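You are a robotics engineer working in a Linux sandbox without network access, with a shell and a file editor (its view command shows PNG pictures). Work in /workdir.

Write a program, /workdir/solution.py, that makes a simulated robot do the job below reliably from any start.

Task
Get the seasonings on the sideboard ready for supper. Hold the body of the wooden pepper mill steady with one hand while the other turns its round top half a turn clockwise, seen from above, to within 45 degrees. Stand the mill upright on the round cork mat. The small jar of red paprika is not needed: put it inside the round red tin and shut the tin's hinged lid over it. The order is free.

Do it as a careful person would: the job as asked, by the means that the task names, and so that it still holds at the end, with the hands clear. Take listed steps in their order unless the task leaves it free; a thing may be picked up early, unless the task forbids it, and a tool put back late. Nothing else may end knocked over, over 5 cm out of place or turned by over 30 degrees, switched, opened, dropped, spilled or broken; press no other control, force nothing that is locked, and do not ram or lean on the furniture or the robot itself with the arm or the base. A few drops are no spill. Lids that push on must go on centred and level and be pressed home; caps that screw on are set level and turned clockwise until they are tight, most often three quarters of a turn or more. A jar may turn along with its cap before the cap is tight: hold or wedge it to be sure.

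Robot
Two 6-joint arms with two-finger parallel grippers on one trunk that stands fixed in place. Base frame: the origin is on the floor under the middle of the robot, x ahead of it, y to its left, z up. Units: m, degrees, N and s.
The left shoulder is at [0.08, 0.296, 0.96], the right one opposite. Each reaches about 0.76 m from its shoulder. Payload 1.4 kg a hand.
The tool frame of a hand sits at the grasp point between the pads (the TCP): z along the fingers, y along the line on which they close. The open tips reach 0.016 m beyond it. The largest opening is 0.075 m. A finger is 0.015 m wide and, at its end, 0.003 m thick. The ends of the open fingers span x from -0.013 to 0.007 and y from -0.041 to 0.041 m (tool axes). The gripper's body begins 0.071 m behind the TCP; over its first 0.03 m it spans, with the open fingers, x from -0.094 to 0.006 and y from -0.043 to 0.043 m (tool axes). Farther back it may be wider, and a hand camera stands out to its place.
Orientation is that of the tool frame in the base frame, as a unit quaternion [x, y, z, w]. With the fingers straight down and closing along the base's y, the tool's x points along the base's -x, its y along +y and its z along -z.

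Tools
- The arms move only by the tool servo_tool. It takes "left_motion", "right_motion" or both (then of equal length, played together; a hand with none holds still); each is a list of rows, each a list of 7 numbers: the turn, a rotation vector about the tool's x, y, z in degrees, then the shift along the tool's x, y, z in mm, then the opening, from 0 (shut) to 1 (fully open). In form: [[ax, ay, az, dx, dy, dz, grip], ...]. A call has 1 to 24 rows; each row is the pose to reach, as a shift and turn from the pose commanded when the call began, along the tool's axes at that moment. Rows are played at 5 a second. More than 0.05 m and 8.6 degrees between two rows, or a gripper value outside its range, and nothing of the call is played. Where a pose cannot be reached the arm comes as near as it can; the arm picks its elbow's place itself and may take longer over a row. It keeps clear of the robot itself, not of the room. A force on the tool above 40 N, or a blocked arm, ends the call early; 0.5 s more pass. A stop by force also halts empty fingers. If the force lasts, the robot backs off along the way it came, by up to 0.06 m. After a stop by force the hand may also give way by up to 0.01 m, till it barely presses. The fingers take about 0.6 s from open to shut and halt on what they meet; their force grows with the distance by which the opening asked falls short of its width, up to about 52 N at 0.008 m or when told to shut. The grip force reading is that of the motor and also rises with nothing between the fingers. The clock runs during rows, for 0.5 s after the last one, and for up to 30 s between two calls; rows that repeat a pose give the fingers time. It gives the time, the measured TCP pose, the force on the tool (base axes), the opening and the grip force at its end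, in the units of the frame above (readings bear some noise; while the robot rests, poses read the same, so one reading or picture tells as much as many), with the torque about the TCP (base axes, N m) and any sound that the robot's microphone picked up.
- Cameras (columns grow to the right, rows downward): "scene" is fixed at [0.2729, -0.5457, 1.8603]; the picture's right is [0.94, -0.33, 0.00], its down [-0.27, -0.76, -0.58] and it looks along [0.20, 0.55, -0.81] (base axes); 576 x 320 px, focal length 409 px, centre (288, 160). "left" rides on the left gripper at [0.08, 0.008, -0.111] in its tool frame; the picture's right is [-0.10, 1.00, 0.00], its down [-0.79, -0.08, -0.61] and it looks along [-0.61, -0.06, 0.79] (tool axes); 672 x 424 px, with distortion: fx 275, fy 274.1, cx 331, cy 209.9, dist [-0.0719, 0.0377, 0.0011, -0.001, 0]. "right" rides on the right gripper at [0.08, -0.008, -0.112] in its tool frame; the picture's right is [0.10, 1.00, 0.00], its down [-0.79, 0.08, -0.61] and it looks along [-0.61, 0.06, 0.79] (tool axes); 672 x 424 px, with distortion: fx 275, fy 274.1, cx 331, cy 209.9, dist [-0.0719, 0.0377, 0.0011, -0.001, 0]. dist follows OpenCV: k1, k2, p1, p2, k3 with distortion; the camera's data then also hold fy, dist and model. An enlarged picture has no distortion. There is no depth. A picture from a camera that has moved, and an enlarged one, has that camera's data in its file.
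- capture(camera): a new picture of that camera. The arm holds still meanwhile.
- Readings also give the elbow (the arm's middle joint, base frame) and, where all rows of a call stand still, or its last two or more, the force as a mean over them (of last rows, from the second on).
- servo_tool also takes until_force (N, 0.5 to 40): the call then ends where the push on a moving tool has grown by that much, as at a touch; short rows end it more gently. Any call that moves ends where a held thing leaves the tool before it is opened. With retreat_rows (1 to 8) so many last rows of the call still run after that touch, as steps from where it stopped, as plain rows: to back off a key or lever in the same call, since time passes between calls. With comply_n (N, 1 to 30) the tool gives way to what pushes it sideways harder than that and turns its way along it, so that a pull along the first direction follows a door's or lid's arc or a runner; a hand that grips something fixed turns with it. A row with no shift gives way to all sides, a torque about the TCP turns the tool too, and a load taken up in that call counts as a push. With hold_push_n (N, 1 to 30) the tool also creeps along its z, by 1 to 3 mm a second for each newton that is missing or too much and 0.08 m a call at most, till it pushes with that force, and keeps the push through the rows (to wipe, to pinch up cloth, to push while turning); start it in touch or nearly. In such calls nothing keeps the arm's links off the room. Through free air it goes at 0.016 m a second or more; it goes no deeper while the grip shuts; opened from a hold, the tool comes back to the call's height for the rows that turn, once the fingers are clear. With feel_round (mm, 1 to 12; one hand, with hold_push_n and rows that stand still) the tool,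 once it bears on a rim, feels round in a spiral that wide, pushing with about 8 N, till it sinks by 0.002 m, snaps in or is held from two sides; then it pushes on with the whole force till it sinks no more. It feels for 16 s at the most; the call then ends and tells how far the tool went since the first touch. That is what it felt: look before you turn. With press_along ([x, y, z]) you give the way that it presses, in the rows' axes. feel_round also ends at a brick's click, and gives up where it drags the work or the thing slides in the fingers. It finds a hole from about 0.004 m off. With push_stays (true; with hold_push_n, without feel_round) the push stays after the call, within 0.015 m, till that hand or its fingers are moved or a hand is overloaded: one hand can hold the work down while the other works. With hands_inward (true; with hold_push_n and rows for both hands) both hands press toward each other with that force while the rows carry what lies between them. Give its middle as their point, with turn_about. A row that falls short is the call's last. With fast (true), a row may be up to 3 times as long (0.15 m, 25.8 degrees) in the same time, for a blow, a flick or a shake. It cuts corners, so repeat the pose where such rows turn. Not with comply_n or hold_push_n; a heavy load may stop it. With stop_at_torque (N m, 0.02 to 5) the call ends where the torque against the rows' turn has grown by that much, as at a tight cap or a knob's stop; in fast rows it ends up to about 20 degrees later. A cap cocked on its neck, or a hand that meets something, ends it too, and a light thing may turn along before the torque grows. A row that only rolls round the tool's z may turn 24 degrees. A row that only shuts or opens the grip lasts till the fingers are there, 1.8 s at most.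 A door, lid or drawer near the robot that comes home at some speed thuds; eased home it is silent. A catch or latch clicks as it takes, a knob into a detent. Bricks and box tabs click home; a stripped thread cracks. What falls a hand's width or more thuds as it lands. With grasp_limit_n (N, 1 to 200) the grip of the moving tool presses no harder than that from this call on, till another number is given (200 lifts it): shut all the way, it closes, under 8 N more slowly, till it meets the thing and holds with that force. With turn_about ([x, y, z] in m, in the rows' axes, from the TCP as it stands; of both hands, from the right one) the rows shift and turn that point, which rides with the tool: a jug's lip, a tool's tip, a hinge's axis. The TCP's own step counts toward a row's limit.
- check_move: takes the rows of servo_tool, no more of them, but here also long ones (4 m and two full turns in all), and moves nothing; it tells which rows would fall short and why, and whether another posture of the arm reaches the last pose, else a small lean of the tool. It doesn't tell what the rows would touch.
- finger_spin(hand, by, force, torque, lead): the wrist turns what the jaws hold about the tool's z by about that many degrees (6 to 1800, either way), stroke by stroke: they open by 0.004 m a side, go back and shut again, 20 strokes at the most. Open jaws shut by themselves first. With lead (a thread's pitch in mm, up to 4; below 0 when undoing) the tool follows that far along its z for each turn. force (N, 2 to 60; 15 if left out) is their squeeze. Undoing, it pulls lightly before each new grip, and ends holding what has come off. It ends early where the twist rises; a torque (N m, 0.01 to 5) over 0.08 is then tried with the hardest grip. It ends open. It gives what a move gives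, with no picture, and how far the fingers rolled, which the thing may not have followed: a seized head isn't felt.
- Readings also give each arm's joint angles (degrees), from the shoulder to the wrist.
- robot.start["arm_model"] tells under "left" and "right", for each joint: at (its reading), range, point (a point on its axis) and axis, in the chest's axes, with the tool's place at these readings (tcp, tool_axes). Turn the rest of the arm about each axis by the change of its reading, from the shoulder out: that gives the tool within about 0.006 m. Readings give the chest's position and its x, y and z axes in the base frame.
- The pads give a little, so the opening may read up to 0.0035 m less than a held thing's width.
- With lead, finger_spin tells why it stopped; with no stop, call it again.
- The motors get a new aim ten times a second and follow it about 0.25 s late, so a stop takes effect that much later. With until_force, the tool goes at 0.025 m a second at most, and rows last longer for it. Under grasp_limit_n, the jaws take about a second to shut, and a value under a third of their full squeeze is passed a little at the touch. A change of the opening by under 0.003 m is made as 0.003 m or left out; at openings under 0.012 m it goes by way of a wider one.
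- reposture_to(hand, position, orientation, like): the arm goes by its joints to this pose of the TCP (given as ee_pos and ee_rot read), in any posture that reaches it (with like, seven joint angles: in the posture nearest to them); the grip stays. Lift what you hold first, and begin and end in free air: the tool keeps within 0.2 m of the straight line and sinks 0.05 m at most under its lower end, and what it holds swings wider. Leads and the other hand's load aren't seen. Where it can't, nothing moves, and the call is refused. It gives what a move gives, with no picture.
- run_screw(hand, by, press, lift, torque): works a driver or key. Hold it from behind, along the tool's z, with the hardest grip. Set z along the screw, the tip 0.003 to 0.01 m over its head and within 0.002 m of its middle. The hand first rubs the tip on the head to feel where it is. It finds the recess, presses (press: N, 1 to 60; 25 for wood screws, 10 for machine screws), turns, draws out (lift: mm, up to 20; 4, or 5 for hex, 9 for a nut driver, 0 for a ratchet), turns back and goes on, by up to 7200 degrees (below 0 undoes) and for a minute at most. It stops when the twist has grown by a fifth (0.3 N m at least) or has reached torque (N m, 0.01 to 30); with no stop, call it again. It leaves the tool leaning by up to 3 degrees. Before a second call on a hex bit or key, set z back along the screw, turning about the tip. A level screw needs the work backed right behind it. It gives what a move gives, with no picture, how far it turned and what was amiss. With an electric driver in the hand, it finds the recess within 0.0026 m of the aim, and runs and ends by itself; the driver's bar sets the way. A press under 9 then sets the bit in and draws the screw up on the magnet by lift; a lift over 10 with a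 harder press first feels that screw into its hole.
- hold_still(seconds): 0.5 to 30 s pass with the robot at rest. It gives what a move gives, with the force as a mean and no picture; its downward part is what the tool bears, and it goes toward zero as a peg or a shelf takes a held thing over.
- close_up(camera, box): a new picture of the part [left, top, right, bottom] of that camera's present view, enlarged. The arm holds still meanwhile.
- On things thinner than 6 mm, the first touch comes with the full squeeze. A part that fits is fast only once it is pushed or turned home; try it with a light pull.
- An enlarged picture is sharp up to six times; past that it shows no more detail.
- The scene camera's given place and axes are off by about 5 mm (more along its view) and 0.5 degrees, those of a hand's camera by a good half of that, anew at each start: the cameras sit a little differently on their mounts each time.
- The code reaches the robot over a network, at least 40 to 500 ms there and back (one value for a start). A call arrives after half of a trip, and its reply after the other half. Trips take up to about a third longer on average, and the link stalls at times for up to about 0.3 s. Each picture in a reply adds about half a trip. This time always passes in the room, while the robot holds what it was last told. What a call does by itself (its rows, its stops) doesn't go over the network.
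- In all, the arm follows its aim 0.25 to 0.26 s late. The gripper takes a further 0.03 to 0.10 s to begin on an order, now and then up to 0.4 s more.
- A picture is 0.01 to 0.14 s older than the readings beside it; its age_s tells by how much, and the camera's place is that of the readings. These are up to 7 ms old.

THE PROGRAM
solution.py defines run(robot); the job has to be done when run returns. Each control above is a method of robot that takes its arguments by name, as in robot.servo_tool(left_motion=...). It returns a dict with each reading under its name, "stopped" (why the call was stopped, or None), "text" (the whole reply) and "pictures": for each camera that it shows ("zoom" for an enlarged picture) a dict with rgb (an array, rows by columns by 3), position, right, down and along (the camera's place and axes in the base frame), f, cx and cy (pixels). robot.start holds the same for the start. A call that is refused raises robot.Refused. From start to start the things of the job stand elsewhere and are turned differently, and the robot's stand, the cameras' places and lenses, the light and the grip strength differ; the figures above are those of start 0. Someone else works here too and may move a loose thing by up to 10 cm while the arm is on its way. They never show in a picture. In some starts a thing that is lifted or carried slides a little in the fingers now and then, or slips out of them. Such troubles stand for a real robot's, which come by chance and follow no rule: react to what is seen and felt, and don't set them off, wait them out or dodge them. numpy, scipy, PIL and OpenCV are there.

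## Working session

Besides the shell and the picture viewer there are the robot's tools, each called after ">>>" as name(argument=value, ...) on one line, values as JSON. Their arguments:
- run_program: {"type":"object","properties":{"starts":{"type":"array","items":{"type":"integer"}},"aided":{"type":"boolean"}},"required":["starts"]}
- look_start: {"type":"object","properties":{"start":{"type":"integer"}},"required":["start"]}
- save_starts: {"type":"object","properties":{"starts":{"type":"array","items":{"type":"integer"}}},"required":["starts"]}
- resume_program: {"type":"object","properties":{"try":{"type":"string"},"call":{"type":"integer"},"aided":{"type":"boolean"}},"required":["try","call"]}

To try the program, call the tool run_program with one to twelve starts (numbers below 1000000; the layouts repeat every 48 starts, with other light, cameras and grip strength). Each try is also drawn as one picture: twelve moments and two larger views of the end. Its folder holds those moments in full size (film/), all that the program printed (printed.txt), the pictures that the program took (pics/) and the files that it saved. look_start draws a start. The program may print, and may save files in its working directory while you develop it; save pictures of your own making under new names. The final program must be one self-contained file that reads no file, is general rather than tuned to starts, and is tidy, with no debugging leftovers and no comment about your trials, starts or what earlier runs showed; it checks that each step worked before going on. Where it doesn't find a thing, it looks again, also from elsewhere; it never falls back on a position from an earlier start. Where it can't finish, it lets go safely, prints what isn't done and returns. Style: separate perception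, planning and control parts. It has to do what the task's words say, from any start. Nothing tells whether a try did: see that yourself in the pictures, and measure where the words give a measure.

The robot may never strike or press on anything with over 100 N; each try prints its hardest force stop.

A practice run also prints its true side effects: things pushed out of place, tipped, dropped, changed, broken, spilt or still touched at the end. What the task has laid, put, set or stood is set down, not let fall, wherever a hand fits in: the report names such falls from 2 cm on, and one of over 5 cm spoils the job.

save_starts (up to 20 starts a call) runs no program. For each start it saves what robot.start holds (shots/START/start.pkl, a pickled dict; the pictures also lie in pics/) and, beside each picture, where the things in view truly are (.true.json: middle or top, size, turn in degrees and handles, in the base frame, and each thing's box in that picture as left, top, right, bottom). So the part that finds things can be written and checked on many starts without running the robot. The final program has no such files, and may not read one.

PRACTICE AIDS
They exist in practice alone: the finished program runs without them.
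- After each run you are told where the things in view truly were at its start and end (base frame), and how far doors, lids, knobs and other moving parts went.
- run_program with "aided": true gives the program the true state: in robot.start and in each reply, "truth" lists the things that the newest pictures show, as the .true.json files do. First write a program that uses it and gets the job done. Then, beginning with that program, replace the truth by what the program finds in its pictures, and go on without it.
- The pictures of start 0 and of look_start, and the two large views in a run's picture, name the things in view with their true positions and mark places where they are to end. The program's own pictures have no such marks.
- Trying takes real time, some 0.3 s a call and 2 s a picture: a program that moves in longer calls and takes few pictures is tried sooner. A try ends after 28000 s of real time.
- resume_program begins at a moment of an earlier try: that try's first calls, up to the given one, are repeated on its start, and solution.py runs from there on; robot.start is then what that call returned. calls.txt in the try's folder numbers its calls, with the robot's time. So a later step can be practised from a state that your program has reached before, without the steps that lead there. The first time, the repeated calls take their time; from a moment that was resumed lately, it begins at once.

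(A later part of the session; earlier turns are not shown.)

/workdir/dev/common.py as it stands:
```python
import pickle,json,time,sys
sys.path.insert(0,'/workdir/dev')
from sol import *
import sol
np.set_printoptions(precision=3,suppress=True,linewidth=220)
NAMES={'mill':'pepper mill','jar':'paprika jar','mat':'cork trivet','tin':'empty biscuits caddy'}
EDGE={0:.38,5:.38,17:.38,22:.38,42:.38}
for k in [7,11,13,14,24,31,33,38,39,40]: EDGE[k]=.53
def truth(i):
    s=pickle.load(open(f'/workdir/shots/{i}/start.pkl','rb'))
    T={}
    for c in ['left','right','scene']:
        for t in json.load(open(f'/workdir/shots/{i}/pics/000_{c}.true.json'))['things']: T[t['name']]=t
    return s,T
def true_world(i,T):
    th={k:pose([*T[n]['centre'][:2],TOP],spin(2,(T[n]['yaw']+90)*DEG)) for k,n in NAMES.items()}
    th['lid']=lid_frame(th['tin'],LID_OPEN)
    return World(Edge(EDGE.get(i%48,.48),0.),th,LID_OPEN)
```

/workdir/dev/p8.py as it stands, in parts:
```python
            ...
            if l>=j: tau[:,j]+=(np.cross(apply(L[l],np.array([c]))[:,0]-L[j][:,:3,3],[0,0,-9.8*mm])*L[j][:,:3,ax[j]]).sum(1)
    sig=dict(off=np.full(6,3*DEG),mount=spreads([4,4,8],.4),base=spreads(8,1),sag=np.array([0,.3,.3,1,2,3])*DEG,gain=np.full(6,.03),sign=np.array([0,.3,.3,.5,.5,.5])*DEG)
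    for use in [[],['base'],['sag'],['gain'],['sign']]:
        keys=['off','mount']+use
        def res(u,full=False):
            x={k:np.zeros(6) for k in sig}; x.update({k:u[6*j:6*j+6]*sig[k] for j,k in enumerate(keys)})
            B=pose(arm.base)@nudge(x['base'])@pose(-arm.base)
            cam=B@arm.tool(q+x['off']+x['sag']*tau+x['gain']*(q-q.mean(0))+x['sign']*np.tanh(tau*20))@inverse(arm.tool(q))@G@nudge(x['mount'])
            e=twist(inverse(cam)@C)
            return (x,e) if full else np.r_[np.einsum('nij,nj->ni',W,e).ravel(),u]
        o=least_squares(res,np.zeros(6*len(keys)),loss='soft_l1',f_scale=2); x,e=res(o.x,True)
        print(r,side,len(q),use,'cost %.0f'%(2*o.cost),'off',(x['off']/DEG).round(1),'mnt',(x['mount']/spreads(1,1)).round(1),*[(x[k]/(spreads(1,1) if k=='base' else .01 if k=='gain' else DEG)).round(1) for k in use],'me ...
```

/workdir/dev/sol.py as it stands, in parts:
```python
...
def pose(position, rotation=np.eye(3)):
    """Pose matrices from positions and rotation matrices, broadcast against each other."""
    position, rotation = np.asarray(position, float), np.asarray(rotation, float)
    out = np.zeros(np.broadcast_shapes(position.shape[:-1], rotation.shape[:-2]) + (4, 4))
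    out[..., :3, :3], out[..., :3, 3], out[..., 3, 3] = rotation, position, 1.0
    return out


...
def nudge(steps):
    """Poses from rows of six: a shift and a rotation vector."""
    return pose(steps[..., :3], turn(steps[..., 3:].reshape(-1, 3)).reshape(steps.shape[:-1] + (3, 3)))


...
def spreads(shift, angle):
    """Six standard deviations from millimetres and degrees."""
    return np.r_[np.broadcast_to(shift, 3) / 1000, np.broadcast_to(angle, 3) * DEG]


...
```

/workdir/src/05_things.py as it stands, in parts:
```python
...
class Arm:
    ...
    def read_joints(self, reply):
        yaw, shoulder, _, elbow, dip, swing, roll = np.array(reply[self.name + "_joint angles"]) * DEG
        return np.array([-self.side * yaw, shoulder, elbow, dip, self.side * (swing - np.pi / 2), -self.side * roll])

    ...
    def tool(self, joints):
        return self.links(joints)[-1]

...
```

```bash
cd /workdir/dev; OMP_NUM_THREADS=1 python p8.py 012_start78 012_start48 | cut -c10- | sed 's/  */ /g'
```

```text
78 left 17 [] cost 107 off [-0.4 0.9 -0.6 2.2 1.9 0.5] mnt [-2.3 3.6 -0.4 -0.4 0.3 0.3] med [0.9 1.5 0.6 0.2 0.1 0.1]
78 left 17 ['base'] cost 52 off [-0.4 0.7 0.6 1.7 1.8 0.1] mnt [-1.7 2.2 -3. -0.2 0.2 0.2] [ 6.3 -1. 1.4 0.2 -0.9 -0. ] med 
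78 left 17 ['sag'] cost 86 off [-0.4 1.4 -2.1 2. 1.9 0.5] mnt [-2.5 2.2 -0.2 -0.5 0.3 0.3] [-0. -0.1 0.2 0.7 0.1 0.2] med 
78 left 17 ['gain'] cost 71 off [-0.4 1.2 -1.2 2.5 2. 0.4] mnt [-2.7 1.7 -1.2 -0.4 0.3 0.3] [-0.7 -0.9 -0.2 -1.2 -0.2 -0.7] med 
78 left 17 ['sign'] cost 107 off [-0.4 0.9 -0.6 2.1 1.9 0.5] mnt [-2.3 3.6 -0.4 -0.4 0.3 0.3] [ 0. 0. -0. 0.1 0. -0.1] med 
78 right 17 [] cost 484 off [ 0.4 -2.9 3.3 -6.4 0.3 2.8] mnt [ 5. 10.7 -11.3 0.3 -0.3 -0.3] med [2.4 1.6 2.1 0.1 0.1 0.1]
78 right 17 ['base'] cost 58 off [ 0.2 -0.2 -0.2 -5.7 0.3 2.8] mnt [-2. 1.9 0.7 0.2 -0.2 -0.1] [-25.2 -6.4 0.2 -0.3 -0.1 0. ] med 
78 right 17 ['sag'] cost 386 off [ 0.5 -4.1 5.3 -6.2 0.4 2.8] mnt [ 3.9 11.2 -9.5 0.2 -0.4 -0.3] [-0. 0.2 -0.3 -0.1 2. 1. ] med 
78 right 17 ['gain'] cost 286 off [ 0.4 -4.2 4.1 -6.4 0.2 2.8] mnt [ 3.4 9.6 -7.6 0.7 -0.2 -0.2] [ 2.8 3.7 0.1 -0.3 1.6 -0. ] med 
78 right 17 ['sign'] cost 480 off [ 0.4 -2.9 3.3 -6.2 0.3 2.8] mnt [ 4.7 10.7 -10.6 0.2 -0.3 -0.3] [ 0. -0. 0. -0.1 0.2 0.3] med 
48 left 17 [] cost 590 off [-1.6 -1.7 1.2 -4.7 0.8 -3.9] mnt [ -3.1 3.7 -12. -0.3 1. 0.6] med [4.5 2.4 1.8 0.3 0.3 0.5]
48 left 17 ['base'] cost 107 off [ 0. 0.2 -0.1 -5.4 0.9 -3.3] mnt [ 0.4 1.6 -1.9 0. -0.1 -0.1] [-23.3 -0.8 -0.4 0.2 -0.7 0. ] med 
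48 left 17 ['sag'] cost 489 off [-1.6 -2.5 2.1 -3.9 1.3 -4. ] mnt [ -3.4 6. -12.2 -0.1 0.6 0.4] [-0. 0.2 -0.1 -1.7 0.1 -3.8] med 
48 left 17 ['gain'] cost 426 off [-1.3 -2.6 2.4 -5.1 1.1 -3.9] mnt [-4. 7.2 -9.5 0. 0.5 0.4] [2. 3.8 1. 1.5 0.8 1.4] med 
48 left 17 ['sign'] cost 549 off [-1.7 -2.4 1.3 -4.5 0.9 -3.9] mnt [ -3. 3.5 -11.1 -0.3 1.1 0.6] [-0. 0.5 0. -0.1 0.1 -1.9] med 
48 right 17 [] cost 376 off [ 1.3 -1.6 0.5 -3. -1.4 2.3] mnt [ 4.8 -0.5 -4.7 -0.1 -0.4 -0.4] med [1.8 2.1 1.7 0.3 0.1 0.2]
48 right 17 ['base'] cost 90 off [ 0.3 0. -0.3 -3.7 -1.4 1.9] mnt [1.2 0.6 3.3 0. 0.1 0.1] [-17. -1.3 -1.1 -0.1 -0.2 0. ] med 
48 right 17 ['sag'] cost 304 off [ 1.5 -2.4 0.8 -2.9 -1.5 2.5] mnt [ 3.6 1.1 -3.9 -0.2 -0.4 -0.3] [-0. 0.2 0.1 -0.5 0.9 1.9] med 
48 right 17 ['gain'] cost 264 off [ 1.3 -2. 1.4 -3.4 -1.5 2.4] mnt [ 3.6 1.8 -3.2 -0. -0.4 -0.3] [1.4 3.6 1.3 1.3 0.6 0.7] med 
48 right 17 ['sign'] cost 314 off [ 1.2 -2.2 0.4 -3.1 -1.3 2.3] mnt [ 5.2 -0.7 -5.7 0.1 -0.4 -0.4] [-0. 0.7 0. -0.1 -0.2 0.3] med 
```

```bash
cd /workdir/dev; python - <<'E'
s=open('p8.py').read()
s=s.replace("off=np.full(6,3*DEG),mount=spreads([4,4,8],.4),base=spreads(8,1)","off=np.array([1,1,1,4,4,4])*DEG,mount=spreads([3,3,5],.35),base=spreads(8,0)")
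s=s.replace("for use in [[],['base'],['sag'],['gain'],['sign']]:","q0=arm.read_joints(s)\n    for use in [['base'],['base','sag'],['base','gain'],['base','sign']]:")
s=s.replace("B=pose(arm.base)@nudge(x['base'])@pose(-arm.base)","B=pose(x['base'][:3]+arm.tool(q0)[:3,3]-arm.tool(q0+x['off'])[:3,3])").replace("if not use else ''","if len(use)==1 else ''")
open('p8.py','w').write(s)
E
OMP_NUM_THREADS=1 python p8.py 012_start78 012_start48 | cut -c10- | sed 's/  */ /g'; OMP_NUM_THREADS=1 python p8.py 010_start{59,83,70,74} 009_start33 | grep "\['base'\]" | cut -c10- | sed 's/  */ /g'
```

```text
78 left 17 ['base'] cost 79 off [-0.4 0.3 0.3 2. 2. 0.4] mnt [-2.1 2.3 -3.8 -0.5 0.3 0.3] [-4.6 1.6 1.7 0. 0. 0. ] med [1. 1.5 0.5 0.2 0.1 0.1]
78 left 17 ['base', 'sag'] cost 74 off [-0.4 0.5 -0.1 1.5 2. 0.4] mnt [-2.1 1.6 -2.9 -0.5 0.3 0.3] [-1.7 1.9 2.5 -0. -0. 0. ] [-0. -0. 0.1 0.7 0.2 0.1] med 
78 left 17 ['base', 'gain'] cost 68 off [-0.4 0.6 -0.3 2.1 2. 0.5] mnt [-2.2 1.6 -2.7 -0.4 0.2 0.2] [-4.5 2.3 2.1 -0. 0. 0. ] [-0.2 -0.5 -0.3 -0.9 0.1 -0.5] med 
78 left 17 ['base', 'sign'] cost 79 off [-0.4 0.3 0.3 1.8 2. 0.4] mnt [-2.1 2.4 -3.9 -0.5 0.3 0.3] [-3.8 1.6 1.8 0. 0. 0. ] [ 0. 0. 0. 0.1 -0. -0.1] med 
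78 right 17 ['base'] cost 57 off [ 0.2 -0.2 -0.1 -5.8 0.3 2.6] mnt [-1.4 2.4 0.8 0.3 -0.3 -0.1] [-0.2 -2.2 -1.9 0. 0. 0. ] med [0.5 0.8 0.2 0.1 0.1 0.1]
78 right 17 ['base', 'sag'] cost 45 off [ 0.2 -0.5 -0.6 -6.2 0.2 2.6] mnt [-1.6 1.1 1.7 0.1 -0.2 -0.1] [ 4.9 -2.3 2.8 -0. 0. -0. ] [0. 0.1 0.1 0.6 1.1 0.1] med 
78 right 17 ['base', 'gain'] cost 42 off [ 0.2 -0.4 -0.2 -5.4 0.1 2.6] mnt [-1.4 1.4 1.6 0.2 -0.2 -0.1] [-0.3 -2.6 -0.6 -0. 0. -0. ] [ 0.2 0.7 0.2 -0.6 -0.1 0.1] med 
78 right 17 ['base', 'sign'] cost 55 off [ 0.2 -0.3 -0. -5.7 0.3 2.6] mnt [-1.5 2.3 1.3 0.2 -0.3 -0.1] [-1. -2.3 -1.7 -0. -0. 0. ] [ 0. -0. 0. -0.1 0.1 0.1] med 
48 left 17 ['base'] cost 129 off [-0. 0. -0.2 -5.3 1.1 -3.1] mnt [-0. 1. -1.8 -0.2 -0. -0. ] [-0.2 -4.9 -1.7 0. 0. 0. ] med [0.9 0.7 0.5 0.1 0.1 0.1]
48 left 17 ['base', 'sag'] cost 114 off [-0. -0.6 -0.1 -5.7 1.2 -3.1] mnt [ 0.3 0.3 -1.5 -0.2 -0.1 -0.1] [ 2.3 -5.9 2. 0. -0. -0. ] [-0. 0.1 0.1 0.4 0.6 -1.7] med 
48 left 17 ['base', 'gain'] cost 106 off [-0. -0.6 0. -5.1 1.2 -3.1] mnt [ 0.6 0.8 -1.7 -0.1 -0.1 -0.1] [-0.1 -6. -0.3 0. 0. 0. ] [ 0.5 1.3 0.1 -0.6 0.2 0. ] med 
48 left 17 ['base', 'sign'] cost 118 off [-0.1 -0.3 -0.1 -5.2 1.1 -3.1] mnt [-0.2 1. -1.6 -0.2 0. 0. ] [-0.4 -4.9 -0.6 -0. -0. -0. ] [-0. 0.2 -0. -0.1 0.1 -0.5] med 
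48 right 17 ['base'] cost 89 off [ 0.3 -0. -0.3 -3.8 -1.4 1.9] mnt [ 1.3 0.4 3.3 -0. 0.1 0. ] [-1.1 -6.9 -1.5 0. 0. 0. ] med [1.1 1.1 0.4 0.1 0.1 0.1]
48 right 17 ['base', 'sag'] cost 72 off [ 0.3 -0.5 -0.9 -3.9 -1.5 1.9] mnt [ 0.6 -0.5 3.5 -0.2 0.2 0.1] [ 3.8 -7.4 4.5 -0. -0. -0. ] [-0. 0.1 0.2 0.2 0.8 1.2] med 
48 right 17 ['base', 'gain'] cost 68 off [ 0.3 -0.3 -0.3 -3.6 -1.5 1.9] mnt [ 0.2 -0.5 2.8 0.1 0.2 0.2] [-0.7 -5.7 0.1 0. -0. 0. ] [ 0.2 1.2 0.4 -0.3 0.2 -0.3] med 
48 right 17 ['base', 'sign'] cost 62 off [ 0.3 -0.5 -0.2 -3.8 -1.4 1.8] mnt [1.4 0.3 2.7 0. 0.1 0. ] [-0.7 -6.4 0.3 -0. 0. 0. ] [ 0. 0.4 -0. -0.1 -0. 0.2] med 
59 left 2 ['base'] cost 3 off [ 0.8 -0.1 -0.2 -2.9 -1.8 -3. ] mnt [ 0.2 -0. -1.1 -0.1 0.2 0.1] [-1.7 0.9 0.1 0. 0. 0. ] med [0.5 0.3 0.2 0.1 0.1 0. ]
59 right 2 ['base'] cost 6 off [-0.1 0.3 -0. 0.8 -1.5 -1.2] mnt [ 0.6 -0.1 -1.1 -0.7 -0. -0.1] [-3.7 1.7 -1.2 0. 0. 0. ] med [0.3 0.5 0.1 0.1 0. 0.1]
83 left 2 ['base'] cost 2 off [ 0.4 0. -0. -2.6 -0.4 -0.8] mnt [0.1 0. 0.7 0.2 0.1 0.1] [ 1. -2.9 0.5 0. 0. 0. ] med [0.1 0.4 0.1 0. 0. 0. ]
83 right 2 ['base'] cost 2 off [-0.4 -0. -0.2 -2.3 0.1 0.9] mnt [ 0.1 0.1 -1.6 -0.1 -0.1 -0. ] [-3.5 -1.5 0.6 0. 0. 0. ] med [0.2 0.5 0. 0.1 0.1 0. ]
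70 left 2 ['base'] cost 4 off [ 0.2 0.5 0.1 -0.3 -0. 0.3] mnt [-0.1 -0.1 -1.4 -0.5 0.1 0.1] [-3.1 0.2 -0.7 0. 0. 0. ] med [0.6 1. 0.4 0.2 0.1 0.1]
70 right 2 ['base'] cost 3 off [-0.5 0.5 0.1 2.8 0.6 -1.8] mnt [ 0.7 -0.2 -1.9 -0.1 -0.2 -0.2] [-7. 2.1 -1.1 0. 0. 0. ] med [0.3 0.6 0.1 0. 0. 0. ]
74 left 2 ['base'] cost 2 off [ 0.5 0.3 0.1 1.3 -0.9 -1.3] mnt [-0.3 0.2 -0.4 -0.2 0.2 0.1] [-2.3 -3.8 1.6 0. 0. 0. ] med [0.4 0.4 0.3 0. 0.1 0. ]
74 right 2 ['base'] cost 3 off [-0.7 -0. -0.2 -4.3 -0.3 -3.2] mnt [ 0.2 -0.3 -0.4 -0. -0.1 -0.1] [-1.2 1.7 -1.7 0. 0. 0. ] med [0.1 0.5 0.1 0. 0. 0. ]
33 left 2 ['base'] cost 5 off [-0.3 -0.2 -0.2 -2.8 1.5 5. ] mnt [ 0.3 -0.5 -2. -0.4 0.1 0.1] [-2.7 2.3 -1.8 0. 0. 0. ] med [0.1 0.9 0.2 0.1 0. 0.1]
33 right 2 ['base'] cost 5 off [-0.9 0.2 -0.3 -3.7 2.3 -3.7] mnt [ 1. -0.1 -1.5 -0.1 -0.1 -0.2] [-4.4 1.8 -0.1 0. 0. 0. ] med [0.2 1.7 0.2 0.2 0. 0.2]
```

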